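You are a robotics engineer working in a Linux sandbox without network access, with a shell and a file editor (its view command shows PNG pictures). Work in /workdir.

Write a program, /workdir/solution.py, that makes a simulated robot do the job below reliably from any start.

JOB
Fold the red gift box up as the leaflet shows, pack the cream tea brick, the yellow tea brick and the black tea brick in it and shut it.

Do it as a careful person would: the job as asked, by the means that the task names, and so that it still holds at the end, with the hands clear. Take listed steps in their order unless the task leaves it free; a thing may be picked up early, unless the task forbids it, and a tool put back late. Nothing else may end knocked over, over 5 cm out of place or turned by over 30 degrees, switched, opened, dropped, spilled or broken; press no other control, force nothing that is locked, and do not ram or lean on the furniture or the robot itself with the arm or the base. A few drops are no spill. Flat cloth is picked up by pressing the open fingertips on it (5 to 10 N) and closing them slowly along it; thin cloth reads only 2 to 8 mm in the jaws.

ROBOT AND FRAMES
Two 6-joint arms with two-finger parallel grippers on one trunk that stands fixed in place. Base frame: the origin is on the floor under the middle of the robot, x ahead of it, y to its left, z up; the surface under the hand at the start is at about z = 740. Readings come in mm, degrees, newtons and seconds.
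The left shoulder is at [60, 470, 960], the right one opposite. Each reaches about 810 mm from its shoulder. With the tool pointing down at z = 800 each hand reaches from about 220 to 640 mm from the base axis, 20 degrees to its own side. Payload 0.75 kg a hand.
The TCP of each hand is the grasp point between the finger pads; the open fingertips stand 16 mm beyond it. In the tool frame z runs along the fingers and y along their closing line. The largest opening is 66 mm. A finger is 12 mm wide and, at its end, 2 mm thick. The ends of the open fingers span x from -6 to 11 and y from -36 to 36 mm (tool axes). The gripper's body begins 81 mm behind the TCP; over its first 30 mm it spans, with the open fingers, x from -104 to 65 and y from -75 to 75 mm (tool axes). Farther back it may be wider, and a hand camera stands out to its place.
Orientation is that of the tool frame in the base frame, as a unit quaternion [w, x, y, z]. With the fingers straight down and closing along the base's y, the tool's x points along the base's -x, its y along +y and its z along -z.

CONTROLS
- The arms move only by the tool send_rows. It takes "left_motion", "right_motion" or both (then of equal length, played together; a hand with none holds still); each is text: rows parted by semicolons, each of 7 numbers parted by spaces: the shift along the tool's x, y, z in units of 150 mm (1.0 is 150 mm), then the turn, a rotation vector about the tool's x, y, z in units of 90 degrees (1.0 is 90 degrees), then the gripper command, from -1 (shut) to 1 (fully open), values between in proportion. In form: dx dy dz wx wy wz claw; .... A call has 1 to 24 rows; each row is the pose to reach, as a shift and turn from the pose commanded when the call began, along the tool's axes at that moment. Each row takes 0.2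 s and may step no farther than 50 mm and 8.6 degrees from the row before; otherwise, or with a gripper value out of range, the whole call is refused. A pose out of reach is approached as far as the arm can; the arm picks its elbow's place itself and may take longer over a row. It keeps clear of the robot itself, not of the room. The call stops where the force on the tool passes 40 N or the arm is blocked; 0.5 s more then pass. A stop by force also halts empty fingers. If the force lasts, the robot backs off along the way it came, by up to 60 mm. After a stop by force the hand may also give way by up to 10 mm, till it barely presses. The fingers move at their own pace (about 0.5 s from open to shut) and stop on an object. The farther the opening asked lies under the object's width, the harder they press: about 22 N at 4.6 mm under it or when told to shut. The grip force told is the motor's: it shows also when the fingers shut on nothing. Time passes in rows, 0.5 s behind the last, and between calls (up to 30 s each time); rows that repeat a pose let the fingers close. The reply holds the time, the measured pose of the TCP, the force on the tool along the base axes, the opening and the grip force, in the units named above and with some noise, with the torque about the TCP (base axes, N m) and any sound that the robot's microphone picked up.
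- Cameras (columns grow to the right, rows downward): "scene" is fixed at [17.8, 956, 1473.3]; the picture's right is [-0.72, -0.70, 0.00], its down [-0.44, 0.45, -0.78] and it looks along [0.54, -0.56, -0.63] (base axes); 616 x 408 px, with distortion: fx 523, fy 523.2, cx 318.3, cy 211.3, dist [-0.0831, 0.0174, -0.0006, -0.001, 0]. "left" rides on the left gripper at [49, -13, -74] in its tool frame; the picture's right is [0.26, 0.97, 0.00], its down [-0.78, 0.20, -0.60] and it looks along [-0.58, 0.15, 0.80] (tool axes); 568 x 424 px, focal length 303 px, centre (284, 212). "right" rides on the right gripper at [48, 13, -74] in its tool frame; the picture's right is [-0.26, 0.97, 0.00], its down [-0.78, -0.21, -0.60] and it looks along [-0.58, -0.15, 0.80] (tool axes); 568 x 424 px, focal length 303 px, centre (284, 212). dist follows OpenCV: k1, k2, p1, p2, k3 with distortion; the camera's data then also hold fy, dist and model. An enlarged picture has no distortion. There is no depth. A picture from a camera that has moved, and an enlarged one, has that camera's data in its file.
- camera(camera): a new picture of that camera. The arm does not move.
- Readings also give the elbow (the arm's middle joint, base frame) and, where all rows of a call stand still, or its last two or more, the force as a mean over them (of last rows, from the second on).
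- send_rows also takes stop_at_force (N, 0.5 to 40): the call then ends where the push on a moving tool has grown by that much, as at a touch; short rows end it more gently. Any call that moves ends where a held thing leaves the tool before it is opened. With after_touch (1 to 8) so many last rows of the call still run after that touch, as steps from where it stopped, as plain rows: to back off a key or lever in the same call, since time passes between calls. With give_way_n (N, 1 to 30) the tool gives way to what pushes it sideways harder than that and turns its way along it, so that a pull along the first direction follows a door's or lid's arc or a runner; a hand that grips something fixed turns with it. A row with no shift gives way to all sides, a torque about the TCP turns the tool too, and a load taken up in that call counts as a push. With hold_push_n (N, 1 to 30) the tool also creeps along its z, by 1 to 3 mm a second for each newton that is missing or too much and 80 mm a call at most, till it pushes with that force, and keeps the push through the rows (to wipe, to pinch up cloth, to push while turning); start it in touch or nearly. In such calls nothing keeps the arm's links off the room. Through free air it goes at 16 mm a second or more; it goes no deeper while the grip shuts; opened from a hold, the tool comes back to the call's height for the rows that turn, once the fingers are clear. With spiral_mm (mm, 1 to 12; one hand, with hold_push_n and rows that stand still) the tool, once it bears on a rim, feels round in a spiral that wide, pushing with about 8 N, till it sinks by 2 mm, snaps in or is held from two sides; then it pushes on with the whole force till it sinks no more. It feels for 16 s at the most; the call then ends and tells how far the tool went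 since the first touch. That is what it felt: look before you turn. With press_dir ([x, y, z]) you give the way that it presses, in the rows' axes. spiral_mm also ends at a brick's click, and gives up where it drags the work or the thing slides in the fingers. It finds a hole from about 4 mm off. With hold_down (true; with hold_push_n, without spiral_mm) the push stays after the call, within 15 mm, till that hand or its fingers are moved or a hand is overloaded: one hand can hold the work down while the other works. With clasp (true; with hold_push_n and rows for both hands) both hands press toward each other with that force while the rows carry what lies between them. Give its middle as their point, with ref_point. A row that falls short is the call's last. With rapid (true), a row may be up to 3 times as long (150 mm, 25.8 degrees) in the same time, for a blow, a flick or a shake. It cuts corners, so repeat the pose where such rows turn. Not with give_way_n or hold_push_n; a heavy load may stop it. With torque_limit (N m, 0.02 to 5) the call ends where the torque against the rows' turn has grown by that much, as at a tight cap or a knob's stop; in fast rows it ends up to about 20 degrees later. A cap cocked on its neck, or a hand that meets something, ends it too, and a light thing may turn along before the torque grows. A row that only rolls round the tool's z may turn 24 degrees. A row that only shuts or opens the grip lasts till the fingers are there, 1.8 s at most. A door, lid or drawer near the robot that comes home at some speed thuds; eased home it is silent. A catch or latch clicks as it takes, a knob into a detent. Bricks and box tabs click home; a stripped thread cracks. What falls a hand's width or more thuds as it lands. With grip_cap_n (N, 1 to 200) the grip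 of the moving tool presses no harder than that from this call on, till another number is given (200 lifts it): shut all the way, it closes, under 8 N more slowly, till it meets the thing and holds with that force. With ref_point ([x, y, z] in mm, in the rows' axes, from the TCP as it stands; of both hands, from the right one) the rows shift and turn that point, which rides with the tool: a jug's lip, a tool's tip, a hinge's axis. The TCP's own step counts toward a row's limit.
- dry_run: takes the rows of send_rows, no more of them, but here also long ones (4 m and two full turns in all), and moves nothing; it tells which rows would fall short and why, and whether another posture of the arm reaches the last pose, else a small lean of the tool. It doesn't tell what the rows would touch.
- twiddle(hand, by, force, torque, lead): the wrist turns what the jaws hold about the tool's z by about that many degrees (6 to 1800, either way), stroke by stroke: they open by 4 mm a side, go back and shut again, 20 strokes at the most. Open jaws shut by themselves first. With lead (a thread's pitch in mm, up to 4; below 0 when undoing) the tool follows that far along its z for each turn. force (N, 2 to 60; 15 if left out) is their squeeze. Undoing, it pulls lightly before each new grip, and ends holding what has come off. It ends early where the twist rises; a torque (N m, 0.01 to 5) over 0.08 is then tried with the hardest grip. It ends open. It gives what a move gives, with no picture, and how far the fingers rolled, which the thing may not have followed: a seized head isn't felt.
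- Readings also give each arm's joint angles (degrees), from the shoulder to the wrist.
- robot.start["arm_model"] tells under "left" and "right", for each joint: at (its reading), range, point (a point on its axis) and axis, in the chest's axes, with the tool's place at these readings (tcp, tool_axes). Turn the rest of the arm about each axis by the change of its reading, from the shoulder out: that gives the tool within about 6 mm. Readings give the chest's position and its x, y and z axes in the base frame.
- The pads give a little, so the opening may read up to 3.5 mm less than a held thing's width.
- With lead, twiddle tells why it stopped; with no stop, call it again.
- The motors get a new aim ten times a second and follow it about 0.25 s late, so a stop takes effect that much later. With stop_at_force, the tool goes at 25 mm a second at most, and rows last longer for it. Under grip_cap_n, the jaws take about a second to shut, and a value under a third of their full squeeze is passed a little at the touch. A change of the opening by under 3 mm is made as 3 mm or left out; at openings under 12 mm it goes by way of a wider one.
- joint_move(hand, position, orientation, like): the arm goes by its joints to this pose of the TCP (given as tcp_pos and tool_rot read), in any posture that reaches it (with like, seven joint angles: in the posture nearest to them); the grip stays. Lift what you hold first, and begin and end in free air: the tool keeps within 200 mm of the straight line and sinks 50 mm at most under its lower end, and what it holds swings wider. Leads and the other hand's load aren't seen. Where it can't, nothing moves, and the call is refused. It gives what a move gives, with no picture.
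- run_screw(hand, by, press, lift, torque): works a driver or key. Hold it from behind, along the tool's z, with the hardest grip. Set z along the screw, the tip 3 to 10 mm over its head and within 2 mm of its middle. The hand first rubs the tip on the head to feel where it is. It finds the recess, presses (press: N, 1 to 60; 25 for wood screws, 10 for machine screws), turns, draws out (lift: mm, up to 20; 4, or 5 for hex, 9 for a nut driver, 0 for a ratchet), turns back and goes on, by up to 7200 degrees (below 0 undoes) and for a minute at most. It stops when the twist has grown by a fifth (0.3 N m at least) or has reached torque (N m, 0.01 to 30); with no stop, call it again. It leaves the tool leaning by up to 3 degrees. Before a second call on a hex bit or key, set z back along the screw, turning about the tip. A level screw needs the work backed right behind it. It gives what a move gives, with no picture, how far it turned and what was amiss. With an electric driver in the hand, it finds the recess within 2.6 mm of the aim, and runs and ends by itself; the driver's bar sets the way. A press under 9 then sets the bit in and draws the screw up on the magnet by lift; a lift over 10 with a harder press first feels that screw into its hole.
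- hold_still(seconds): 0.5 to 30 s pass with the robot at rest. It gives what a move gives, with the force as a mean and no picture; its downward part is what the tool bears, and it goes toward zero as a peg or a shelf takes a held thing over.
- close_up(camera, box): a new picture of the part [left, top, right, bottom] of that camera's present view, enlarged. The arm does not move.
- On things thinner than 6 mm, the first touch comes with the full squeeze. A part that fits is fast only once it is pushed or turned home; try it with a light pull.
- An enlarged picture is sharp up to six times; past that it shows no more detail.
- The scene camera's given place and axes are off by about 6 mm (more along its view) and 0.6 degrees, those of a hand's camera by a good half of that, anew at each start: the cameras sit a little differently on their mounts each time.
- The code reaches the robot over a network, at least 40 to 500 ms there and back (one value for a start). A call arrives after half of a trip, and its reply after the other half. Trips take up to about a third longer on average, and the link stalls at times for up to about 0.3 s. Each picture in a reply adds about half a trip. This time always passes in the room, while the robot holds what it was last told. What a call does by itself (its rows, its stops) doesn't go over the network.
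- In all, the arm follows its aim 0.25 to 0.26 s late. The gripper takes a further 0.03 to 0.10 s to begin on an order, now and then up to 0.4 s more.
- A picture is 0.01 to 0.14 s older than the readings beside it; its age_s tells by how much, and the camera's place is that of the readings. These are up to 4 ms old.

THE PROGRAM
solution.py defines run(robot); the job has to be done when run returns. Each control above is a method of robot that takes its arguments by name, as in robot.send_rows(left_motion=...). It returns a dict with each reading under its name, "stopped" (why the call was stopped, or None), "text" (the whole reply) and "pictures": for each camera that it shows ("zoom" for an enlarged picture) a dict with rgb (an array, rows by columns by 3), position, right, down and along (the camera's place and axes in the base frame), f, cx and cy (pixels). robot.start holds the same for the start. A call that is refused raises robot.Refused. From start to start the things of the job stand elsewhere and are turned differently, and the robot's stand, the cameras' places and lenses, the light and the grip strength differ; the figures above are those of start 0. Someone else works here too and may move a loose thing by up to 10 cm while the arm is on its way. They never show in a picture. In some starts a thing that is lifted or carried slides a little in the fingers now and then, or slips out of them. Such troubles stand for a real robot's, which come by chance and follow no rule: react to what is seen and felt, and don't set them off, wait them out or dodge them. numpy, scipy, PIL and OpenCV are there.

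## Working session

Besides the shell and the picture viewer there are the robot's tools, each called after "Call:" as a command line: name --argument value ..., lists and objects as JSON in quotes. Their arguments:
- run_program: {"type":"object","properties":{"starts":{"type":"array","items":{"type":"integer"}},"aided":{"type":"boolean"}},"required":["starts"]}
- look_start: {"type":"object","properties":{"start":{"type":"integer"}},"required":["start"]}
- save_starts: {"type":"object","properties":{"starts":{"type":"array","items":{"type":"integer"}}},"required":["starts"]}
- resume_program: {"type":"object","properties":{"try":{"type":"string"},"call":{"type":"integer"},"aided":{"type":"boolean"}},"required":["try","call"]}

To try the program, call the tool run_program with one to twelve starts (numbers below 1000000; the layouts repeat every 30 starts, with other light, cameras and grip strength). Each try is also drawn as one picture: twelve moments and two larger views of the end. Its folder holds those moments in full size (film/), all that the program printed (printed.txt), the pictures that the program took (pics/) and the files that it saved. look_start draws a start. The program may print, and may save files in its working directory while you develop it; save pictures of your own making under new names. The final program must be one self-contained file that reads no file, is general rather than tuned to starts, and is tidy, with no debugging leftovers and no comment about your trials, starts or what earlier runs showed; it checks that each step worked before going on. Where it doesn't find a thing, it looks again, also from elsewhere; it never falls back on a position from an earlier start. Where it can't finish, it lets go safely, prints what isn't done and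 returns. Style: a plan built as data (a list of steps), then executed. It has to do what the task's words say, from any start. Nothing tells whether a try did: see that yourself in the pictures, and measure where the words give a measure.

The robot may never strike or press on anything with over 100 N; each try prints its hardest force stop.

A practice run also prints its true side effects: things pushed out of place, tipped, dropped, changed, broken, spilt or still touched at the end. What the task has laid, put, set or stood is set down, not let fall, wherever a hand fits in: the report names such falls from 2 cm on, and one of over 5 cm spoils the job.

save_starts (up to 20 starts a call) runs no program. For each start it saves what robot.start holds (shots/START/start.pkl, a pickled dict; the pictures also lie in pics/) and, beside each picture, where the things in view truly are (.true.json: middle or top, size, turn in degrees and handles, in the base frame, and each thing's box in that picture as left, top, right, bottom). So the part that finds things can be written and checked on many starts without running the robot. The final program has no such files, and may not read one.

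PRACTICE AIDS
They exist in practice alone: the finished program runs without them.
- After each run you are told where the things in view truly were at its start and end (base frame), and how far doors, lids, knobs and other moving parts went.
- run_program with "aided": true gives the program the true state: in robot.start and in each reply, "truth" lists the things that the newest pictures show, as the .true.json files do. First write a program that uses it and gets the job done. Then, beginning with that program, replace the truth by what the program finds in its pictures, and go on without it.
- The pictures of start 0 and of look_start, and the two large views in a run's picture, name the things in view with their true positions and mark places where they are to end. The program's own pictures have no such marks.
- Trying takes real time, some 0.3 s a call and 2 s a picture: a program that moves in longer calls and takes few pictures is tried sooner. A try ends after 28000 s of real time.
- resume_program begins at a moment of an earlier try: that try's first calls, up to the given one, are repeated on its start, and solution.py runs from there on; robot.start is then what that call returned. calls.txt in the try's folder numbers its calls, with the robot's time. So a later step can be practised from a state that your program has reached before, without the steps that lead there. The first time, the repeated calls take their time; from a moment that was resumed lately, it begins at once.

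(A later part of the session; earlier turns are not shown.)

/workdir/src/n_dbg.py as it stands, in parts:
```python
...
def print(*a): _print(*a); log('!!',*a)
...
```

Call:
run_program --starts '[30,31,32,33,45,47]' --aided true

```text
start 30: the program ran to its end; ended at 1687 s after 911 calls; force stops 0; side effects: none; picture: runs/087_start30/film.png
truly, at the start (base frame, mm): red gift box middle [381.0, 175.0, 741.0], turned -75.0 degrees; tea brick middle [412.0, -17.0, 749.0], turned 132.0 degrees; red gift box inside top [383.0, 176.0, 743.0], turned -75.0 degrees; tea brick middle [529.0, -192.0, 749.0], turned -78.0 degrees; tea brick middle [541.0, -81.0, 749.0], turned -72.0 degrees; red gift box back wall middle [463.0, 197.0, 741.0], turned to -0.0 degrees (shut 90.0, open 0.0); red gift box front wall middle [300.0, 154.0, 741.0], turned to -0.0 degrees (shut 90.0, open 0.0); red gift box wall top middle [275.0, 147.0, 741.0], turned to -0.0 degrees (shut 90.0, open 0.0); red gift box right side middle [413.0, 55.0, 741.0], turned to 0.0 degrees (shut 90.0, open 0.0); red gift box left side middle [350.0, 295.0, 741.0], turned to 0.0 degrees (shut 90.0, open 0.0); red gift box inner wall middle [250.0, 140.0, 741.0], turned to -0.0 degrees (shut 90.0, open 0.0); red gift box right back ear middle [494.0, 77.0, 741.0], turned to 0.0 degrees (shut 90.0, open 0.0); red gift box left back ear middle [430.0, 317.0, 741.0], turned to 0.0 degrees (shut 90.0, open 0.0); red gift box right front ear middle [330.0, 33.0, 741.0], turned to -0.0 degrees (shut 90.0, open 0.0); red gift box left front ear middle [266.0, 273.0, 741.0], turned to -0.0 degrees (shut 90.0, open 0.0); red gift box lid middle [539.0, 217.0, 741.0], turned to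 -0.0 degrees (shut 90.0, open 0.0)
truly, at the end (base frame, mm): red gift box middle [408.0, -80.0, 741.0], turned 2.0 degrees; red gift box wall top middle [410.0, -138.0, 787.0], turned to 89.1 degrees (shut 90.0, open 0.0); red gift box left lid wing middle [311.0, -79.0, 770.0], turned to 92.2 degrees (shut 90.0, open 0.0); red gift box left side middle [306.0, -84.0, 764.0], turned to 90.4 degrees (shut 90.0, open 0.0); red gift box lid flap middle [410.0, -130.0, 768.0], turned to 86.5 degrees (shut 90.0, open 0.0); red gift box front wall middle [410.0, -141.0, 764.0], turned to 89.3 degrees (shut 90.0, open 0.0); red gift box inner wall middle [410.0, -134.0, 765.0], turned to 90.0 degrees (shut 90.0, open 0.0); red gift box lid middle [407.0, -72.0, 786.0], turned to 93.0 degrees (shut 90.0, open 0.0); red gift box back wall middle [405.0, -17.0, 764.0], turned to 87.2 degrees (shut 90.0, open 0.0); red gift box right side middle [509.0, -75.0, 764.0], turned to 91.0 degrees (shut 90.0, open 0.0)
truly, parts that move: red gift box back wall turns from 90 (shut) to 0 (open) degrees: -0 at the start, -2.7 to 90.6 on the way, 87.2 at the end; red gift box front wall turns from 90 (shut) to 0 (open) degrees: -0 at the start, -0 to 90.9 on the way, 89.3 at the end; red gift box wall top turns from 90 (shut) to 0 (open) degrees: -0 at the start, -0 to 98.6 on the way, 89.1 at the end; red gift box right side turns from 90 (shut) to 0 (open) degrees: 0 at the start, -0.4 to 154.2 on the way, 91 at the end; red gift box left side turns from 90 (shut) to 0 (open) degrees: 0 at the start, -0.5 to 151.7 on the way, 90.4 at the end; red gift box inner wall turns from 90 (shut) to 0 (open) degrees: -0 at the start, -0 to 109 on the way, 90 at the end; red gift box right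 back ear turns from 90 (shut) to 0 (open) degrees: 0 at the start, -55.8 to 172 on the way, 89.4 at the end; red gift box left back ear turns from 90 (shut) to 0 (open) degrees: 0 at the start, -46 to 172 on the way, 89.4 at the end
lay the third brick aside: the right hand does not hold what it should (opening 0 mm)
pack the cream brick: the right hand does not hold what it should (opening 0 mm)

start 31: the program ran to its end; ended at 1682 s after 857 calls; force stops 0; side effects: none; picture: runs/087_start31/film.png
truly, at the start (base frame, mm): red gift box middle [387.0, 236.0, 741.0], turned -19.0 degrees; tea brick middle [407.0, -145.0, 749.0], turned -125.0 degrees; red gift box inside top [388.0, 238.0, 743.0], turned -19.0 degrees; tea brick middle [345.0, -17.0, 749.0], turned 58.0 degrees; tea brick middle [541.0, -52.0, 749.0], turned -76.0 degrees; red gift box front wall middle [360.0, 157.0, 741.0], turned to -0.0 degrees (shut 90.0, open 0.0); red gift box left side middle [270.0, 277.0, 741.0], turned to 0.0 degrees (shut 90.0, open 0.0); red gift box wall top middle [351.0, 132.0, 741.0], turned to -0.0 degrees (shut 90.0, open 0.0); red gift box back wall middle [415.0, 316.0, 741.0], turned to -0.0 degrees (shut 90.0, open 0.0); red gift box left front ear middle [242.0, 195.0, 741.0], turned to -0.0 degrees (shut 90.0, open 0.0); red gift box inner wall middle [343.0, 108.0, 741.0], turned to -0.0 degrees (shut 90.0, open 0.0); red gift box left back ear middle [298.0, 356.0, 741.0], turned to 0.0 degrees (shut 90.0, open 0.0); red gift box right side middle [505.0, 196.0, 741.0], turned to 0.0 degrees (shut 90.0, open 0.0); red gift box right front ear middle [476.0, 114.0, 741.0], turned to -0.0 degrees (shut 90.0, open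 0.0); red gift box lid middle [441.0, 391.0, 741.0], turned to -0.0 degrees (shut 90.0, open 0.0); red gift box right back ear middle [532.0, 275.0, 741.0], turned to 0.0 degrees (shut 90.0, open 0.0)
truly, at the end (base frame, mm): red gift box middle [400.0, -76.0, 741.0], turned 2.0 degrees; red gift box wall top middle [402.0, -134.0, 787.0], turned to 89.1 degrees (shut 90.0, open 0.0); red gift box left lid wing middle [303.0, -74.0, 770.0], turned to 89.1 degrees (shut 90.0, open 0.0); red gift box left side middle [299.0, -79.0, 764.0], turned to 90.5 degrees (shut 90.0, open 0.0); red gift box lid flap middle [402.0, -126.0, 768.0], turned to 86.5 degrees (shut 90.0, open 0.0); red gift box front wall middle [402.0, -137.0, 764.0], turned to 89.3 degrees (shut 90.0, open 0.0); red gift box inner wall middle [402.0, -130.0, 765.0], turned to 90.0 degrees (shut 90.0, open 0.0); red gift box lid middle [400.0, -68.0, 786.0], turned to 93.0 degrees (shut 90.0, open 0.0); red gift box back wall middle [398.0, -13.0, 764.0], turned to 87.2 degrees (shut 90.0, open 0.0); red gift box right side middle [501.0, -72.0, 764.0], turned to 90.9 degrees (shut 90.0, open 0.0)
truly, parts that move: red gift box front wall turns from 90 (shut) to 0 (open) degrees: -0 at the start, -0 to 91.3 on the way, 89.3 at the end; red gift box left side turns from 90 (shut) to 0 (open) degrees: 0 at the start, -1.3 to 154.1 on the way, 90.5 at the end; red gift box wall top turns from 90 (shut) to 0 (open) degrees: -0 at the start, -0 to 98.7 on the way, 89.1 at the end; red gift box back wall turns from 90 (shut) to 0 (open) degrees: -0 at the start, -1.4 to 91 on the way, 87.2 at the end; red gift box left front ear turns from 90 (shut) to 0 (open) degrees: -0 at the start, -54.9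 to 136.9 on the way, 89.6 at the end; red gift box inner wall turns from 90 (shut) to 0 (open) degrees: -0 at the start, -0 to 107.6 on the way, 90 at the end; red gift box left back ear turns from 90 (shut) to 0 (open) degrees: 0 at the start, -54.9 to 172 on the way, 89.4 at the end; red gift box right side turns from 90 (shut) to 0 (open) degrees: 0 at the start, -0.4 to 152.5 on the way, 90.9 at the end

start 32: the program ran to its end; ended at 1701 s after 886 calls; force stops 0; side effects: none; picture: runs/087_start32/film.png
truly, at the start (base frame, mm): red gift box middle [371.0, 260.0, 741.0], turned 7.0 degrees; tea brick middle [279.0, 16.0, 749.0], turned 105.0 degrees; red gift box inside top [370.0, 262.0, 743.0], turned 7.0 degrees; tea brick middle [266.0, -122.0, 749.0], turned -158.0 degrees; tea brick middle [423.0, -18.0, 749.0], turned 65.0 degrees; red gift box back wall middle [361.0, 344.0, 741.0], turned to -0.0 degrees (shut 90.0, open 0.0); red gift box inner wall middle [387.0, 126.0, 741.0], turned to -0.0 degrees (shut 90.0, open 0.0); red gift box lid middle [351.0, 422.0, 741.0], turned to -0.0 degrees (shut 90.0, open 0.0); red gift box right back ear middle [484.0, 358.0, 741.0], turned to 0.0 degrees (shut 90.0, open 0.0); red gift box wall top middle [384.0, 151.0, 741.0], turned to -0.0 degrees (shut 90.0, open 0.0); red gift box right lid wing middle [463.0, 438.0, 741.0], turned to 0.0 degrees (shut 90.0, open 0.0); red gift box right side middle [494.0, 275.0, 741.0], turned to 0.0 degrees (shut 90.0, open 0.0); red gift box left back ear middle [238.0, 328.0, 741.0], turned to 0.0 degrees (shut 90.0, open 0.0); red gift box left lid wing middle [238.0, 411.0, 741.0], turned to 0.0 degrees (shut 90.0, open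 0.0); red gift box left side middle [247.0, 245.0, 741.0], turned to 0.0 degrees (shut 90.0, open 0.0); red gift box front wall middle [381.0, 176.0, 741.0], turned to -0.0 degrees (shut 90.0, open 0.0)
truly, at the end (base frame, mm): red gift box middle [398.0, -80.0, 741.0], turned 1.0 degrees; red gift box wall top middle [399.0, -139.0, 787.0], turned to 88.8 degrees (shut 90.0, open 0.0); red gift box left lid wing middle [301.0, -77.0, 770.0], turned to 88.8 degrees (shut 90.0, open 0.0); red gift box left side middle [297.0, -82.0, 764.0], turned to 90.7 degrees (shut 90.0, open 0.0); red gift box lid flap middle [399.0, -130.0, 768.0], turned to 86.6 degrees (shut 90.0, open 0.0); red gift box front wall middle [399.0, -142.0, 764.0], turned to 89.3 degrees (shut 90.0, open 0.0); red gift box inner wall middle [399.0, -135.0, 765.0], turned to 90.3 degrees (shut 90.0, open 0.0); red gift box lid middle [398.0, -73.0, 786.0], turned to 92.9 degrees (shut 90.0, open 0.0); red gift box back wall middle [397.0, -17.0, 764.0], turned to 87.2 degrees (shut 90.0, open 0.0); red gift box right side middle [499.0, -78.0, 764.0], turned to 91.1 degrees (shut 90.0, open 0.0); leaflet middle [679.0, 543.0, 873.0], turned -77.0 degrees
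truly, parts that move: red gift box back wall turns from 90 (shut) to 0 (open) degrees: -0 at the start, -1.7 to 90.7 on the way, 87.2 at the end; red gift box inner wall turns from 90 (shut) to 0 (open) degrees: -0 at the start, -0 to 111.4 on the way, 90.3 at the end; red gift box lid turns from 90 (shut) to 0 (open) degrees: -0 at the start, -0 to 92.9 on the way, 92.9 at the end; red gift box right back ear turns from 90 (shut) to 0 (open) degrees: 0 at the start, -48.2 to 172 on the way, 89.4 at the end; red gift box wall top turns from 90 (shut) to 0 (open) degrees: -0 at the start, -0 to 98.5 on the way, 88.8 at the end; red gift box right lid wing turns from 90 (shut) to 0 (open) degrees: 0 at the start, 0 to 172 on the way, 92.4 at the end; red gift box right side turns from 90 (shut) to 0 (open) degrees: 0 at the start, -0.6 to 152.4 on the way, 91.1 at the end; red gift box left back ear turns from 90 (shut) to 0 (open) degrees: 0 at the start, -35.6 to 172 on the way, 89.4 at the end

start 33: the program ran to its end; ended at 1585 s after 906 calls; force stops 0; side effects: none; picture: runs/087_start33/film.png
truly, at the start (base frame, mm): red gift box middle [504.0, 251.0, 741.0], turned 17.0 degrees; tea brick middle [593.0, -39.0, 749.0], turned -112.0 degrees; red gift box inside top [504.0, 252.0, 743.0], turned 17.0 degrees; tea brick middle [454.0, -132.0, 749.0], turned -7.0 degrees; tea brick middle [353.0, -5.0, 749.0], turned -152.0 degrees; red gift box left side middle [385.0, 214.0, 741.0], turned to 0.0 degrees (shut 90.0, open 0.0); red gift box left back ear middle [361.0, 294.0, 741.0], turned to 0.0 degrees (shut 90.0, open 0.0); red gift box left front ear middle [411.0, 131.0, 741.0], turned to -0.0 degrees (shut 90.0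, open 0.0); red gift box left lid wing middle [347.0, 376.0, 741.0], turned to 0.0 degrees (shut 90.0, open 0.0); red gift box back wall middle [479.0, 331.0, 741.0], turned to -0.0 degrees (shut 90.0, open 0.0); red gift box front wall middle [529.0, 170.0, 741.0], turned to -0.0 degrees (shut 90.0, open 0.0); red gift box wall top middle [536.0, 145.0, 741.0], turned to -0.0 degrees (shut 90.0, open 0.0); red gift box lid middle [456.0, 407.0, 741.0], turned to -0.0 degrees (shut 90.0, open 0.0); red gift box inner wall middle [544.0, 121.0, 741.0], turned to -0.0 degrees (shut 90.0, open 0.0); red gift box lid flap middle [434.0, 478.0, 741.0], turned to 0.0 degrees (shut 90.0, open 0.0); red gift box right side middle [623.0, 287.0, 741.0], turned to 0.0 degrees (shut 90.0, open 0.0)
truly, at the end (base frame, mm): red gift box middle [406.0, -71.0, 741.0], turned 2.0 degrees; red gift box wall top middle [408.0, -130.0, 787.0], turned to 89.6 degrees (shut 90.0, open 0.0); red gift box left lid wing middle [309.0, -71.0, 770.0], turned to 92.0 degrees (shut 90.0, open 0.0); red gift box left side middle [305.0, -75.0, 764.0], turned to 91.3 degrees (shut 90.0, open 0.0); red gift box lid flap middle [408.0, -121.0, 768.0], turned to 86.5 degrees (shut 90.0, open 0.0); red gift box front wall middle [408.0, -133.0, 764.0], turned to 89.3 degrees (shut 90.0, open 0.0); red gift box inner wall middle [408.0, -126.0, 764.0], turned to 89.5 degrees (shut 90.0, open 0.0); red gift box lid middle [406.0, -64.0, 786.0], turned to 92.9 degrees (shut 90.0, open 0.0); red gift box back wall middle [403.0, -8.0, 764.0], turned to 87.2 degrees (shut 90.0, open 0.0); red gift box right side middle [507.0, -67.0, 764.0], turned to 91.6 degrees (shut 90.0, open 0.0)
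truly, parts that move: red gift box left side turns from 90 (shut) to 0 (open) degrees: 0 at the start, -2.1 to 150.6 on the way, 91.3 at the end; red gift box left back ear turns from 90 (shut) to 0 (open) degrees: 0 at the start, -41.5 to 172 on the way, 89.4 at the end; red gift box left front ear turns from 90 (shut) to 0 (open) degrees: -0 at the start, -41.6 to 137.7 on the way, 89.6 at the end; red gift box left lid wing turns from 90 (shut) to 0 (open) degrees: 0 at the start, 0 to 172 on the way, 92 at the end; red gift box back wall turns from 90 (shut) to 0 (open) degrees: -0 at the start, -1.6 to 90.7 on the way, 87.2 at the end; red gift box front wall turns from 90 (shut) to 0 (open) degrees: -0 at the start, -0 to 91 on the way, 89.3 at the end; red gift box wall top turns from 90 (shut) to 0 (open) degrees: -0 at the start, -0 to 99.2 on the way, 89.6 at the end; red gift box lid turns from 90 (shut) to 0 (open) degrees: -0 at the start, -0 to 92.9 on the way, 92.9 at the end

start 45: the program ran to its end; ended at 1644 s after 847 calls; force stops 0; side effects: none; picture: runs/087_start45/film.png
truly, at the start (base frame, mm): red gift box middle [490.0, 231.0, 741.0], turned 3.0 degrees; tea brick middle [452.0, -171.0, 749.0], turned 63.0 degrees; red gift box inside top [490.0, 233.0, 743.0], turned 3.0 degrees; tea brick middle [274.0, 18.0, 749.0], turned -127.0 degrees; tea brick middle [379.0, -55.0, 749.0], turned 67.0 degrees; red gift box back wall middle [486.0, 316.0, 741.0], turned to -0.0 degrees (shut 90.0, open 0.0); red gift box left back ear middle [362.0, 309.0, 741.0], turned to 0.0 degrees (shut 90.0, open 0.0); red gift box left lid wing middle [369.0, 392.0, 741.0], turned to 0.0 degrees (shut 90.0, open 0.0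); red gift box lid middle [482.0, 395.0, 741.0], turned to -0.0 degrees (shut 90.0, open 0.0); red gift box left side middle [366.0, 226.0, 741.0], turned to 0.0 degrees (shut 90.0, open 0.0); red gift box lid flap middle [479.0, 469.0, 741.0], turned to 0.0 degrees (shut 90.0, open 0.0); red gift box front wall middle [494.0, 147.0, 741.0], turned to -0.0 degrees (shut 90.0, open 0.0); red gift box left front ear middle [370.0, 139.0, 741.0], turned to -0.0 degrees (shut 90.0, open 0.0); red gift box right back ear middle [610.0, 321.0, 741.0], turned to 0.0 degrees (shut 90.0, open 0.0); red gift box right lid wing middle [596.0, 403.0, 741.0], turned to 0.0 degrees (shut 90.0, open 0.0); red gift box wall top middle [495.0, 121.0, 741.0], turned to -0.0 degrees (shut 90.0, open 0.0)
truly, at the end (base frame, mm): red gift box middle [405.0, -80.0, 741.0], turned 0.0 degrees; red gift box wall top middle [406.0, -138.0, 787.0], turned to 86.8 degrees (shut 90.0, open 0.0); red gift box left lid wing middle [309.0, -76.0, 770.0], turned to 91.6 degrees (shut 90.0, open 0.0); red gift box left side middle [304.0, -80.0, 764.0], turned to 89.2 degrees (shut 90.0, open 0.0); red gift box lid flap middle [406.0, -130.0, 768.0], turned to 86.5 degrees (shut 90.0, open 0.0); red gift box front wall middle [406.0, -142.0, 764.0], turned to 89.3 degrees (shut 90.0, open 0.0); red gift box inner wall middle [406.0, -134.0, 765.0], turned to 92.3 degrees (shut 90.0, open 0.0); red gift box lid middle [405.0, -73.0, 786.0], turned to 93.0 degrees (shut 90.0, open 0.0); red gift box back wall middle [405.0, -17.0, 764.0], turned to 87.2 degrees (shut 90.0, open 0.0); red gift box right side middle [507.0, -79.0, 764.0], turned to 90.1 degrees (shut 90.0, open 0.0); lid core middle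 [305.0, -530.0, 758.0], turned -84.0 degrees
truly, parts that move: red gift box back wall turns from 90 (shut) to 0 (open) degrees: -0 at the start, -1.1 to 91 on the way, 87.2 at the end; red gift box left back ear turns from 90 (shut) to 0 (open) degrees: 0 at the start, -64.5 to 172 on the way, 89.3 at the end; red gift box left lid wing turns from 90 (shut) to 0 (open) degrees: 0 at the start, 0 to 172 on the way, 91.6 at the end; red gift box lid turns from 90 (shut) to 0 (open) degrees: -0 at the start, -0 to 93 on the way, 93 at the end; red gift box left side turns from 90 (shut) to 0 (open) degrees: 0 at the start, -1.9 to 156.8 on the way, 89.2 at the end; red gift box lid flap turns from 90 (shut) to 0 (open) degrees: 0 at the start, 0 to 102.6 on the way, 86.5 at the end; red gift box front wall turns from 90 (shut) to 0 (open) degrees: -0 at the start, -0 to 91.1 on the way, 89.3 at the end; red gift box left front ear turns from 90 (shut) to 0 (open) degrees: -0 at the start, -64.5 to 136.4 on the way, 89.6 at the end

start 47: the program ran to its end; ended at 1631 s after 873 calls; force stops 0; side effects: none; picture: runs/087_start47/film.png
truly, at the start (base frame, mm): red gift box middle [406.0, 301.0, 741.0], turned -121.0 degrees; tea brick middle [254.0, -66.0, 749.0], turned -157.0 degrees; red gift box inside top [407.0, 300.0, 743.0], turned -121.0 degrees; tea brick middle [465.0, -62.0, 749.0], turned 56.0 degrees; tea brick middle [318.0, 75.0, 749.0], turned 172.0 degrees; red gift box left side middle [470.0, 407.0, 741.0], turned to 0.0 degrees (shut 90.0, open 0.0); red gift box left front ear middle [396.0, 452.0, 741.0], turned to -0.0 degrees (shut 90.0, open 0.0); red gift box left back ear middle [542.0, 364.0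, 741.0], turned to 0.0 degrees (shut 90.0, open 0.0); red gift box front wall middle [334.0, 345.0, 741.0], turned to -0.0 degrees (shut 90.0, open 0.0); red gift box back wall middle [478.0, 257.0, 741.0], turned to -0.0 degrees (shut 90.0, open 0.0); red gift box wall top middle [312.0, 358.0, 741.0], turned to -0.0 degrees (shut 90.0, open 0.0); red gift box right back ear middle [413.0, 152.0, 741.0], turned to 0.0 degrees (shut 90.0, open 0.0); red gift box inner wall middle [290.0, 372.0, 741.0], turned to -0.0 degrees (shut 90.0, open 0.0); red gift box right side middle [341.0, 195.0, 741.0], turned to 0.0 degrees (shut 90.0, open 0.0); red gift box left lid wing middle [607.0, 312.0, 741.0], turned to 0.0 degrees (shut 90.0, open 0.0); red gift box lid middle [545.0, 216.0, 741.0], turned to -0.0 degrees (shut 90.0, open 0.0)
truly, at the end (base frame, mm): red gift box middle [401.0, -71.0, 741.0], turned 2.0 degrees; red gift box wall top middle [403.0, -130.0, 786.0], turned to 90.8 degrees (shut 90.0, open 0.0); red gift box left lid wing middle [305.0, -70.0, 770.0], turned to 92.2 degrees (shut 90.0, open 0.0); red gift box left side middle [300.0, -75.0, 764.0], turned to 90.4 degrees (shut 90.0, open 0.0); red gift box lid flap middle [403.0, -121.0, 768.0], turned to 86.6 degrees (shut 90.0, open 0.0); red gift box front wall middle [403.0, -133.0, 764.0], turned to 89.3 degrees (shut 90.0, open 0.0); red gift box inner wall middle [403.0, -126.0, 764.0], turned to 88.3 degrees (shut 90.0, open 0.0); red gift box lid middle [401.0, -64.0, 786.0], turned to 92.9 degrees (shut 90.0, open 0.0); red gift box back wall middle [399.0, -9.0, 764.0], turned to 87.2 degrees (shut 90.0, open 0.0); red gift box right side middle [502.0, -67.0, 764.0], turned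 to 90.9 degrees (shut 90.0, open 0.0); lid core middle [305.0, -530.0, 758.0], turned -84.0 degrees
truly, parts that move: red gift box left side turns from 90 (shut) to 0 (open) degrees: 0 at the start, -0.6 to 154.7 on the way, 90.4 at the end; red gift box left front ear turns from 90 (shut) to 0 (open) degrees: -0 at the start, -55.5 to 136.5 on the way, 89.6 at the end; red gift box left back ear turns from 90 (shut) to 0 (open) degrees: 0 at the start, -55.4 to 172 on the way, 89.4 at the end; red gift box front wall turns from 90 (shut) to 0 (open) degrees: -0 at the start, -0 to 91 on the way, 89.3 at the end; red gift box back wall turns from 90 (shut) to 0 (open) degrees: -0 at the start, -2.9 to 91 on the way, 87.2 at the end; red gift box wall top turns from 90 (shut) to 0 (open) degrees: -0 at the start, -0 to 98.8 on the way, 90.8 at the end; red gift box right back ear turns from 90 (shut) to 0 (open) degrees: 0 at the start, -44 to 172 on the way, 89.4 at the end; red gift box inner wall turns from 90 (shut) to 0 (open) degrees: -0 at the start, -0 to 109.1 on the way, 88.3 at the end
```

View /workdir/runs/087_start30/film.png

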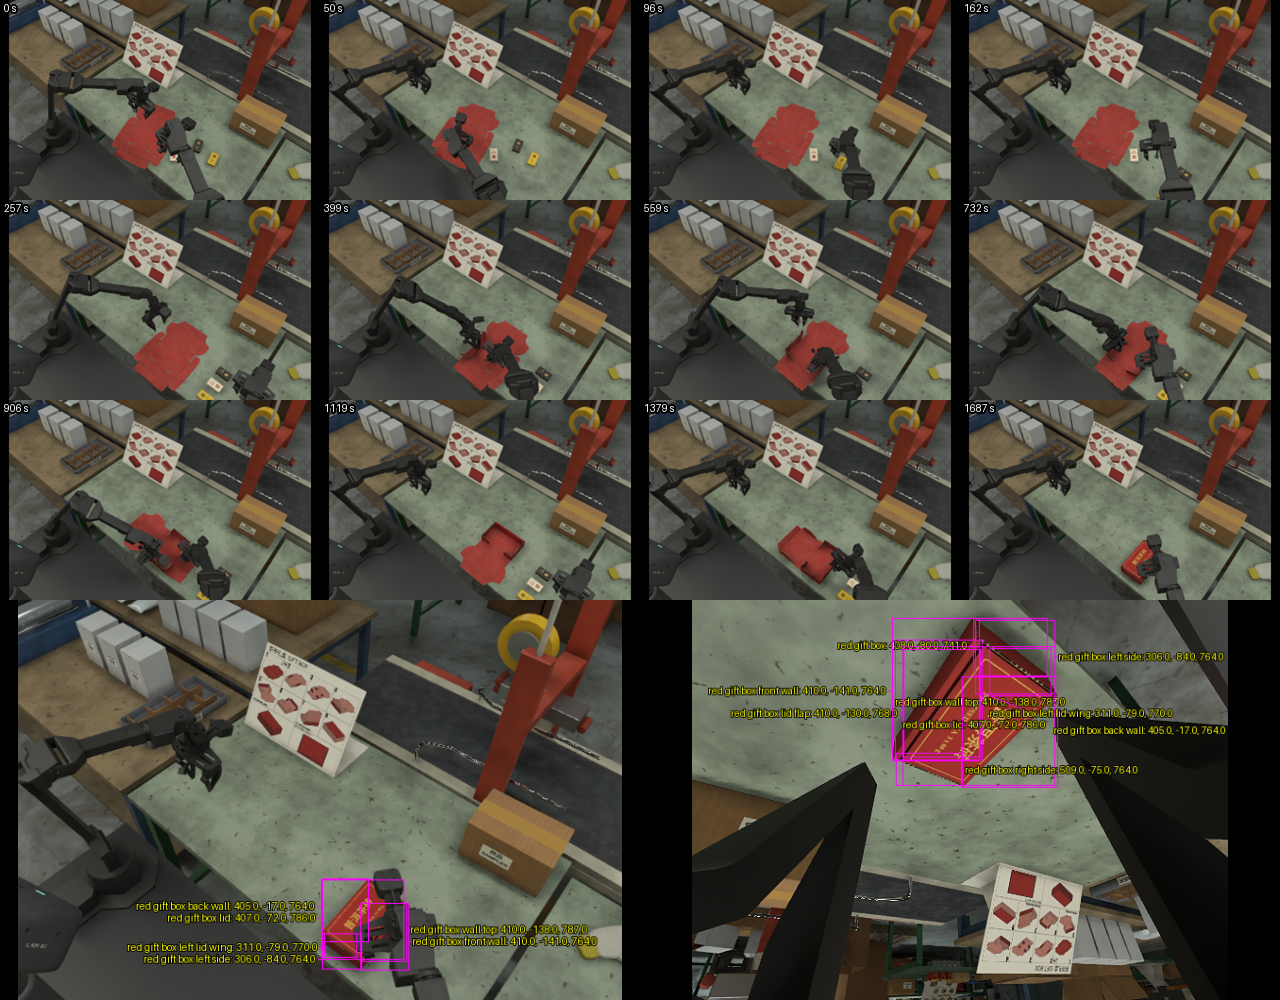

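```bash
cd /workdir; cat src/a_geom.py | head -30; cat src/e_arm.py src/f_belief.py; tail -22 src/b_box.py
```

```text
"""Folds the red gift box, packs the three tea bricks and shuts the lid.

The arms are soft and read some degrees off, so both are first calibrated on the flat blank, and a hand looks at
the box again just before it touches it. PLAN, at the end of the file, lists the steps; each is checked in pictures.
"""
import re
from collections import namedtuple
from functools import partial
from itertools import product

import cv2
import numpy as np
from scipy import linalg
from scipy.spatial.transform import Rotation

U, V, UP = np.eye(3)


class Trouble(Exception):
    """Something that keeps a step from going on."""


# ---------------------------------------------------------------- rigid poses

def unit(v):
    v = np.asarray(v, float)
    return v / np.linalg.norm(v)


def rot(axis, degrees):


# ---------------------------------------------------------------- the arms

HANDS = ("left", "right")
OTHER = {"left": "right", "right": "left"}
SIGN = {"left": -1, "right": 1}                 # along the box's U
FULL_OPENING = 66.0
JOINTS = [0, 1, 3, 4, 5, 6]
UPPER_ARM, FOREARM, HAND = np.array([59.55, 0, 300.0]), 300.0, 199.7
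TOOL_AT_ZERO = np.array([[0.0, 0, 1], [0, 1, 0], [-1, 0, 0]])
TIP = np.array([3.2, 0.0, 16.0])                # the middle between the fingertips, in the tool frame


def from_reading(position, quaternion):
    w, x, y, z = quaternion
    return pose(Rotation.from_quat([x, y, z, w]).as_matrix(), position)


def camera_mount(hand):
    side = 1 if hand == "left" else -1
    return pose(spin(2, -90 - 14.88 * side) @ spin(0, 36.6) @ spin(2, 180), (48.55, -12.9 * side, -74.8))


def finger_hull(side, opening):
    """The corners of one finger in the tool frame."""
    rings = [(16, -1.7, 8.1, 0, 2), (-39, -21, 19.5, 5, 26), (-56, -28, 27, 7, 27), (-81, -22, 22, 9, 30)]
    return np.array([(x, side * (opening / 2 + y), z) for z, x0, x1, y0, y1 in rings for x in (x0, x1) for y in (y0, y1)])


def block(xs, ys, zs):
    return np.array([(x, y, z) for x in xs for y in ys for z in zs], float)


HAND_BLOCKS = [block((-36, 36), (-75, 75), (-112, -81)), block((34, 65), (-28, 28), (-92, -62)),
               block((-135, -75), (-25, 25), (-150, -92)), block((-80, 30), (-32, 32), (-215, -110))]


class Chain:
    """The six joints of one arm."""

    def __init__(self, hand, start):
        model = start["arm_model"][hand]
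        self.mirror = -1 if hand == "left" else 1
        self.shoulder = np.add(start["chest position"], model["point"][1])
        self.range = np.array(model["range"])[JOINTS]

    def forward(self, q):
        """The tool's pose, and a point on each joint's axis with its direction."""
        m = self.mirror
        R1 = spin(2, m * q[0])
        R3 = R1 @ spin(1, q[1] + q[2] - 90)
        R4 = R3 @ spin(0, m * q[3])
        R5 = R4 @ spin(1, q[4])
        elbow = self.shoulder + R1 @ spin(1, q[1]) @ UPPER_ARM
        wrist = elbow + FOREARM * R3[:, 0]
        return (pose(R5 @ spin(0, m * q[5]) @ TOOL_AT_ZERO, wrist + HAND * R5[:, 0]),
                np.array([self.shoulder, self.shoulder, elbow, wrist, wrist, wrist]),
                np.array([m * UP, R1[:, 1], R1[:, 1], m * R3[:, 0], R4[:, 1], m * R5[:, 0]]))

    def inverse(self, T):
        """The joint angles for a pose, elbow up and wrist bent down, and their least distance from a limit."""
        m, upper = self.mirror, np.linalg.norm(UPPER_ARM)
        wrist = T[:3, 3] - HAND * T[:3, 2] - self.shoulder
        far = np.linalg.norm(wrist)
        excess = max(far - upper - FOREARM, 0)
        bend = np.arccos(np.clip((far ** 2 - upper ** 2 - FOREARM ** 2) / (2 * upper * FOREARM), -1, 1))
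        lean = np.arctan2(np.hypot(*wrist[:2]), wrist[2]) - np.arctan2(FOREARM * np.sin(bend), upper + FOREARM * np.cos(bend))
        crank = np.arctan2(UPPER_ARM[0], UPPER_ARM[2])
        q = np.degrees([m * np.arctan2(wrist[1], wrist[0]), lean - crank, bend + crank, 0, 0, 0])
        W = (spin(2, m * q[0]) @ spin(1, q[1] + q[2] - 90)).T @ T[:3, :3] @ TOOL_AT_ZERO.T
        q[3:] = np.degrees([m * np.arctan2(W[1, 0], -W[2, 0]), np.arccos(np.clip(W[0, 0], -1, 1)), m * np.arctan2(W[0, 1], W[0, 2])])
        room = min((q - self.range[:, 0]).min(), (self.range[:, 1] - q).min(), np.degrees(bend) - 10 - excess, q[4] - 8)
        return q, float(room)

    def load(self, q):
        """The torque (N m) of the arm's weight on each joint."""
        T, points, directions = self.forward(q)
        torque = np.zeros(6)
        for middle, weight, joints in (((points[1] + points[2]) / 2, 8.8, 2), ((points[2] + points[3]) / 2, 8.8, 4),
                                       ((points[3] + T[:3, 3]) / 2 - 12 * T[:3, 0], 9.8, 6)):
            lever = middle - points[:joints]
            torque[:joints] += weight * (lever[:, 0] * directions[:joints, 1] - lever[:, 1] * directions[:joints, 0]) / 1000
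        return torque

    def hulls(self, q, opening):
        """Convex parts that enclose the arm; the first two are the fingers."""
        T, points, directions = self.forward(q)
        parts = [apply(T, part) for part in [finger_hull(1, opening), finger_hull(-1, opening)] + HAND_BLOCKS]
        for a, b in ((points[1], points[2]), (points[2], points[3])):
            link = pose(axes(b - a, directions[1]), a)
            parts.append(apply(link, block((-45, 45), (-50, 50), (-40, np.linalg.norm(b - a) + 30))))
        return parts


# ---------------------------------------------------------------- what is known

TABLE = 740.0


def carries(fold, name):
    return name is not None and (name == fold or carries(fold, PANELS[name].parent))


CARRIES = np.array([[carries(fold, name) for fold in FOLDS] for name in PANELS], float)


def turn_effect(point, axis):
    """What one degree about an axis does to all points, as a shift at the origin and a turn."""
    turn = np.radians(axis)
    return np.r_[np.cross(point, turn), turn]


def pose_effects(T):
    return np.column_stack([np.r_[a, 0, 0, 0] for a in T[:3, :3].T] + [turn_effect(T[:3, 3], a) for a in T[:3, :3].T])


class Belief:
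    """A Kalman filter over the errors of arms and cameras, the box's pose and its fold angles."""

    GIVING = [1, 2, 4]

    def __init__(self, chains):
        spreads = {"scene": [6, 6, 10, 0.6, 0.6, 0.6], "table": [3], "box": [0] * 6, "folds": [0] * len(FOLDS)}
        for hand in HANDS:
            spreads[hand + " joints"] = [2, 1, 1, 3, 3, 3]
            spreads[hand + " give"] = [0.04, 0.06, 0.2]
            spreads[hand + " mount"] = [2.5, 2.5, 3.5, 0.35, 0.35, 0.35]
        ends = np.cumsum([len(s) for s in spreads.values()])
        self.at = {name: np.arange(end - len(s), end) for (name, s), end in zip(spreads.items(), ends)}
        self.prior = np.concatenate(list(spreads.values()))
        self.chains = chains
        self.forget()

    def forget(self):
        self.x, self.P = np.zeros(len(self.prior)), np.diag(self.prior ** 2.0)
        self.x[self.at["table"]] = TABLE
        self.surveyed = self.angles             # the fold angles at the last full look
        self.free = list(FOLDS)                 # the folds that can still move

    @property
    def state(self):
        return self.x.copy(), self.P.copy()

    @state.setter
    def state(self, state):
        self.x, self.P = (part.copy() for part in state)

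    @property
    def table(self):
        return float(self.x[self.at["table"]][0])

    @property
    def box(self):
        x, y, yaw, lift, roll, pitch = self.x[self.at["box"]]
        return flat(x, y, yaw, self.table + lift) @ pose(spin(0, roll) @ spin(1, pitch))

    @property
    def angles(self):
        return dict(zip(FOLDS, self.x[self.at["folds"]]))

    def loosen(self, part, spread):
        self.P[self.at[part], self.at[part]] += np.square(spread)

    def reset(self, index, value, spread):
        self.x[index] = value
        self.P[index, :] = self.P[:, index] = 0
        self.P[index, index] = np.square(spread)

    def set_box(self, T, mm, degrees):
        self.reset(self.at["box"], [T[0, 3], T[1, 3], yaw_of(T), 0, 0, 0], [mm, mm, degrees, 0.05, 0.02, 0.02])

    def nudge_box(self, by):
        """The box has been slid by this much along its own axes."""
        self.x[self.at["box"][:2]] += (self.box[:3, :3] @ by)[:2]

    def expect(self, angles, spread):
        for fold, angle in angles.items():
            self.reset(self.at["folds"][FOLDS.index(fold)], angle, spread)

    def lock(self, angles):
        self.expect(angles, 0)
        self.surveyed = {**self.surveyed, **angles}
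        self.free = [fold for fold in self.free if fold not in angles]

    def loosen_folds(self, spread):
        """Panels that have left the table may have moved by this many degrees."""
        self.loosen("folds", [(spread if bent(self.angles, fold) else 0.05) * (fold in self.free) for fold in FOLDS])

    def joint_error(self, hand, q):
        error = self.x[self.at[hand + " joints"]].copy()
        error[self.GIVING] += self.x[self.at[hand + " give"]] * self.extra_load(hand, q)
        return error

    def extra_load(self, hand, q):
        return self.chains[hand].load(q)[self.GIVING] - [9, 4, 0]

    def tool(self, hand, q):
        """Where the tool truly is when its joints read q."""
        return self.chains[hand].forward(q + self.joint_error(hand, q))[0]

    def camera(self, view):
        """The true pose of a picture's camera, and how each unknown moves it."""
        effects = np.zeros((6, len(self.x)))
        if view.name == "scene":
            T = view.read @ twist(self.x[self.at["scene"]])
            effects[:, self.at["scene"]] = pose_effects(T)
            return T, effects
        hand, chain = view.name, self.chains[view.name]
        q = chain.inverse(view.read @ inv(camera_mount(hand)))[0]
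        tool, points, directions = chain.forward(q + self.joint_error(hand, q))
        T = tool @ camera_mount(hand) @ twist(self.x[self.at[hand + " mount"]])
        joints = np.column_stack([turn_effect(p, d) for p, d in zip(points, directions)])
        effects[:, self.at[hand + " joints"]] = joints
        effects[:, self.at[hand + " give"]] = joints[:, self.GIVING] * self.extra_load(hand, q)
        effects[:, self.at[hand + " mount"]] = pose_effects(T)
        return T, effects

    @staticmethod
    def levers(view, camera, points, normal):
        """Pixels of points, and how far a shift and a turn of them moves each along its normal in the picture."""
        seen = apply(inv(camera), points)
        pull = normal * view.f / seen[:, 2:]
        pull = np.c_[pull, -np.sum(pull * seen[:, :2], 1) / seen[:, 2]] @ camera[:3, :3].T
        return view.project(seen), np.c_[pull, np.cross(points, pull)]

    def rim_misses(self, view, wobble, match):
        """How far (pixels) matched rim points lie off their targets, and the slopes of that."""
        index, normal, target = match[:3]
        points, owners = RIM[index], RIM_OWNER[index]
        camera, effects = self.camera(view)
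        camera, box, poses = camera @ twist(wobble), self.box, panel_poses(self.angles)
        pixels, levers = self.levers(view, camera, apply(box, place_points(poses, points, owners)), normal)
        effects = -effects
        effects[2, self.at["table"]] = 1
        effects[:, self.at["box"]] = pose_effects(flat(*box[:2, 3], 0, box[2, 3]))[:, [0, 1, 5, 2, 3, 4]]
        effects[:, self.at["box"][4:]] = pose_effects(box)[:, 3:5]
        creases = [(box @ poses[fold], PANELS[fold]) for fold in FOLDS]
        effects[:, self.at["folds"]] = np.column_stack([turn_effect(apply(T, p.pivot), T[:3, :3] @ p.axis) for T, p in creases])
        slopes = levers @ effects
        slopes[:, self.at["folds"]] *= CARRIES[owners]
        return np.sum((pixels - target) * normal, 1), slopes, -levers @ pose_effects(camera)

    def see_box(self, views, reaches):
        """Takes in pictures of the box; returns how many rim points are where the model puts them, and out of how many."""
        n, mean = len(self.x), self.x.copy()
        wobble = np.tile([0.4, 0.4, 0.4, 0.08, 0.08, 0.08], len(views))
        prior = linalg.block_diag(self.P, np.diag(wobble ** 2))
        values, vectors = np.linalg.eigh(prior)
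        root = vectors * np.sqrt(np.maximum(values, 0))
        z, matches = np.zeros(len(prior)), []
        for reach in reaches:
            for turn in range(3):
                change = root @ z
                self.x, wobbles = mean + change[:n], change[n:].reshape(-1, 6)
                if turn == 0:
                    matches = [match_rim(view, inv(self.box) @ self.camera(view)[0] @ twist(w), self.angles, reach)
                               for view, w in zip(views, wobbles)]
                H, g, misses = np.eye(len(z)), z.copy(), []
                for k, view in enumerate(views):
                    miss, slopes, own = self.rim_misses(view, wobbles[k], matches[k])
                    J = slopes @ root[:n] + own @ root[n + 6 * k:n + 6 * k + 6]
                    width = np.clip(np.linalg.norm(J, axis=1), 0.8, max(reach / 4, 0.8))
                    weight = matches[k].found / (1 + (miss / width) ** 2) ** 2 / (1.5 * width) ** 2
                    H += J.T @ (weight[:, None] * J)
                    g += J.T @ (weight * miss)
                    misses.append(miss)
                z = z - np.linalg.solve(H, g)
        self.x = mean + (root @ z)[:n]
        self.P = root[:n] @ np.linalg.solve(H, root[:n].T)
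        met = np.concatenate([(match.found & (np.abs(miss) < 1.5))[match.broad] for match, miss in zip(matches, misses)])
        return met.sum(), len(met)

    def update(self, miss, slopes, noise):
        gain = np.linalg.solve(slopes @ self.P @ slopes.T + np.diag(np.square(noise)), slopes @ self.P).T
        self.x = self.x - gain @ miss
        self.P = self.P - gain @ slopes @ self.P

    def see_fingers(self, view):
        """Finds how the camera sits on its mount from the outline of the open fingers."""
        index = self.at[view.name + " mount"]
        edges = [((-1.68, 33, 15.9), (-0.349, 0.094, -1), np.arange(3, 45, 2.0)), ((-1.68, 33, 15.9), (1, 0, 0), np.arange(2, 9.0)),
                 ((8.14, 35, 15.9), (0.206, 0.419, -1), np.arange(3, 36, 1.5))]
        rows = np.array([np.array([np.add(a, np.multiply(s, d)), d, (2, 42, -5)]) * [1, side, 1]
                         for side in (1, -1) for a, d, steps in edges for s in steps])
        points, along, core = rows[:, 0], rows[:, 1], rows[:, 2]
        mean, P, brightness = self.x.copy(), self.P.copy(), view.smooth.max(2)
        for reach in (22, 22, 12, 6, 3, 3):
            camera = camera_mount(view.name) @ twist(self.x[index])
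            pixels, ahead, middle = (view.project(apply(inv(camera), p)) for p in (points, points + along, core))
            normal = (ahead - pixels)[:, ::-1] * [1, -1]
            normal *= np.sign(np.sum((pixels - middle) * normal, 1, keepdims=True)) / np.linalg.norm(normal, axis=1, keepdims=True)
            steps = np.arange(-reach - 0.5, reach + 0.51, 0.25)
            profile = view.sample(brightness, pixels[:, None] + steps[:, None] * normal[:, None])
            rise = profile[:, 4:] - profile[:, :-4]
            miss = -steps[2:-2][np.argmax(rise / (profile[:, :-4] + 30) ** 0.3, 1)]
            slopes = np.zeros((len(miss), len(mean)))
            slopes[:, index] = -self.levers(view, camera, points, normal)[1] @ pose_effects(camera)
            noise = np.maximum(reach / 3, 1.5) * (1 + (4 * miss / reach) ** 2) + 100 * (rise.max(1) < 4)
            before = miss + slopes @ (mean - self.x)
            self.x, self.P = mean.copy(), P.copy()
            self.update(before, slopes, noise)
        return float(np.mean(np.abs(miss) < 1))
    """For each panel, the motion from its place in the flat blank to its place at these fold angles."""
    poses = {}
    for name, panel in PANELS.items():
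        poses[name] = np.eye(4) if panel.parent is None else \
            poses[panel.parent] @ about(panel.pivot, panel.axis, angles.get(name, 0.0))
    return poses


def outlines(angles):
    """The corners of each panel at these fold angles."""
    poses = panel_poses(angles)
    return [apply(poses[name], np.c_[panel.outline, np.full(len(panel.outline), MID)]) for name, panel in PANELS.items()]


def bent(angles, fold):
    """Whether a panel has left the table."""
    return abs(angles[fold]) > 2 or angles.get(PANELS[fold].parent, 0) > 15


def springs_back_to(angle):
    """Where a crease comes to rest after it was bent this far."""
    return max(0.575 * (angle - 14), 0.0)
```

```bash
cd /workdir; cat src/[a-k]_*.py > tmp/final.py; python3 - <<'E'
import ast,re,collections
s=open('/workdir/tmp/final.py').read(); t=ast.parse(s)
uses=collections.Counter([n.id for n in ast.walk(t) if isinstance(n,ast.Name) and isinstance(n.ctx,ast.Load)]+[n.attr for n in ast.walk(t) if isinstance(n,ast.Attribute) and isinstance(n.ctx,ast.Load)])
for n in ast.walk(t):
    if isinstance(n,(ast.FunctionDef,ast.ClassDef)) and not uses[n.name]: print('unused def',n.name)
    if isinstance(n,ast.FunctionDef):
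        loads={m.id for m in ast.walk(n) if isinstance(m,ast.Name) and isinstance(m.ctx,ast.Load)}
        for m in ast.walk(n):
            if isinstance(m,ast.Name) and isinstance(m.ctx,ast.Store) and m.id not in loads and m.id!='_': print('unused local',n.name,m.id)
        for a in n.args.args:
            if a.arg not in loads and a.arg!='self': print('unused arg',n.name,a.arg)
    if isinstance(n,ast.Attribute) and isinstance(n.ctx,ast.Store) and not uses[n.attr]: print('unused attr',n.attr)
for n in t.body:
    if isinstance(n,ast.Assign):
        for m in ast.walk(n.targets[0]):
            if isinstance(m,ast.Name) and not uses[m.id]: print('unused const',m.id)
names=collections.Counter(n.name for n in t.body if isinstance(n,(ast.FunctionDef,ast.ClassDef))); print([k for k,v in names.items() if v>1])
L=s.splitlines(); print(len(L),[sum(len(l)>w for l in L) for w in (120,130,140)])
E
grep -n "^!!" runs/087_*/log.txt; grep -h "carry<\|spot " runs/087_start30/trace.txt | grep -B2 -A3 "w0.0\|w[0-9]\.\|w[12][0-9]\." | cut -c1-150 | head -40
```

```text
unused def __init__
unused def __init__
unused def __init__
unused def __init__
unused def __init__
unused def __init__
[]
2166 [68, 25, 6]
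runs/087_start30/log.txt:5:!! lay the third brick aside: the right hand does not hold what it should (opening 0 mm)
runs/087_start30/log.txt:30:!! pack the cream brick: the right hand does not hold what it should (opening 0 mm)
   spot black [ 494. -278.] err [-1.   2.5] 0
   spot cream [409. -16.] err [-3.   1.5] 0
83 144s carry<move_brick<lay_aside r[255 -35 39] lag[192 -46 -1] w10.4 F[-2 2 0 0] | 
84 145s anchor<carry<move_brick l[-246 21 256] lag[0 0 0] w65.9 F[1 1 0 0] | 
85 146s anchor<carry<move_brick r[256 -36 39] lag[-1 1 -0] w0.0 F[0 0 -1 23] | 
86 148s carry<move_brick<lay_aside r[445 -82 38] lag[2 1 0] w0.0 F[-2 11 -4 23] | 
   spot black [ 494. -277.] err [-1.  3.] -1; cream [410. -16.] err [-2.5  2.5] 1
   spot black [ 494. -277.] err [-1.  3.] 0; cream [410. -16.] err [-2.   2.5] 1
   spot cream [410. -17.] err [-2.5  2. ] 1
--
   spot cream [ 414. -276.] err [0.5 3. ] 0
   spot cream [ 412. -278.] err [-1.5  1.5] 0; yellow [ 332. -277.] err [-1.5  2. ] 0; black [ 492. -278.] err [-2.5  1.5] -1
776 1450s carry<move_brick<pack r[ -8 -181 61] lag[-44 184 6] w9.5 F[3 2 0 0] | 
777 1451s anchor<carry<move_brick l[-48 504 252] lag[0 0 -0] w65.9 F[-1 0 -1 0] | 
778 1452s anchor<carry<move_brick r[ -8 -181 61] lag[0 0 -0] w0.0 F[5 3 -1 22] | 
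779 1455s carry<move_brick<pack r[-52 5 67] lag[0 -2 0] w0.0 F[-9 -11 1 22] | 
   spot cream [ 408. -278.] err [-3.   1.5] 0; black [ 492. -278.] err [-3.   2.5] 0
   spot 
   spot yellow [ 331. -278.] err [-2.   1.5] 0; black [ 492. -278.] err [-2.5  1.5] 0; cream [ 408. -279.] err [-2.5  1. ] 0
```

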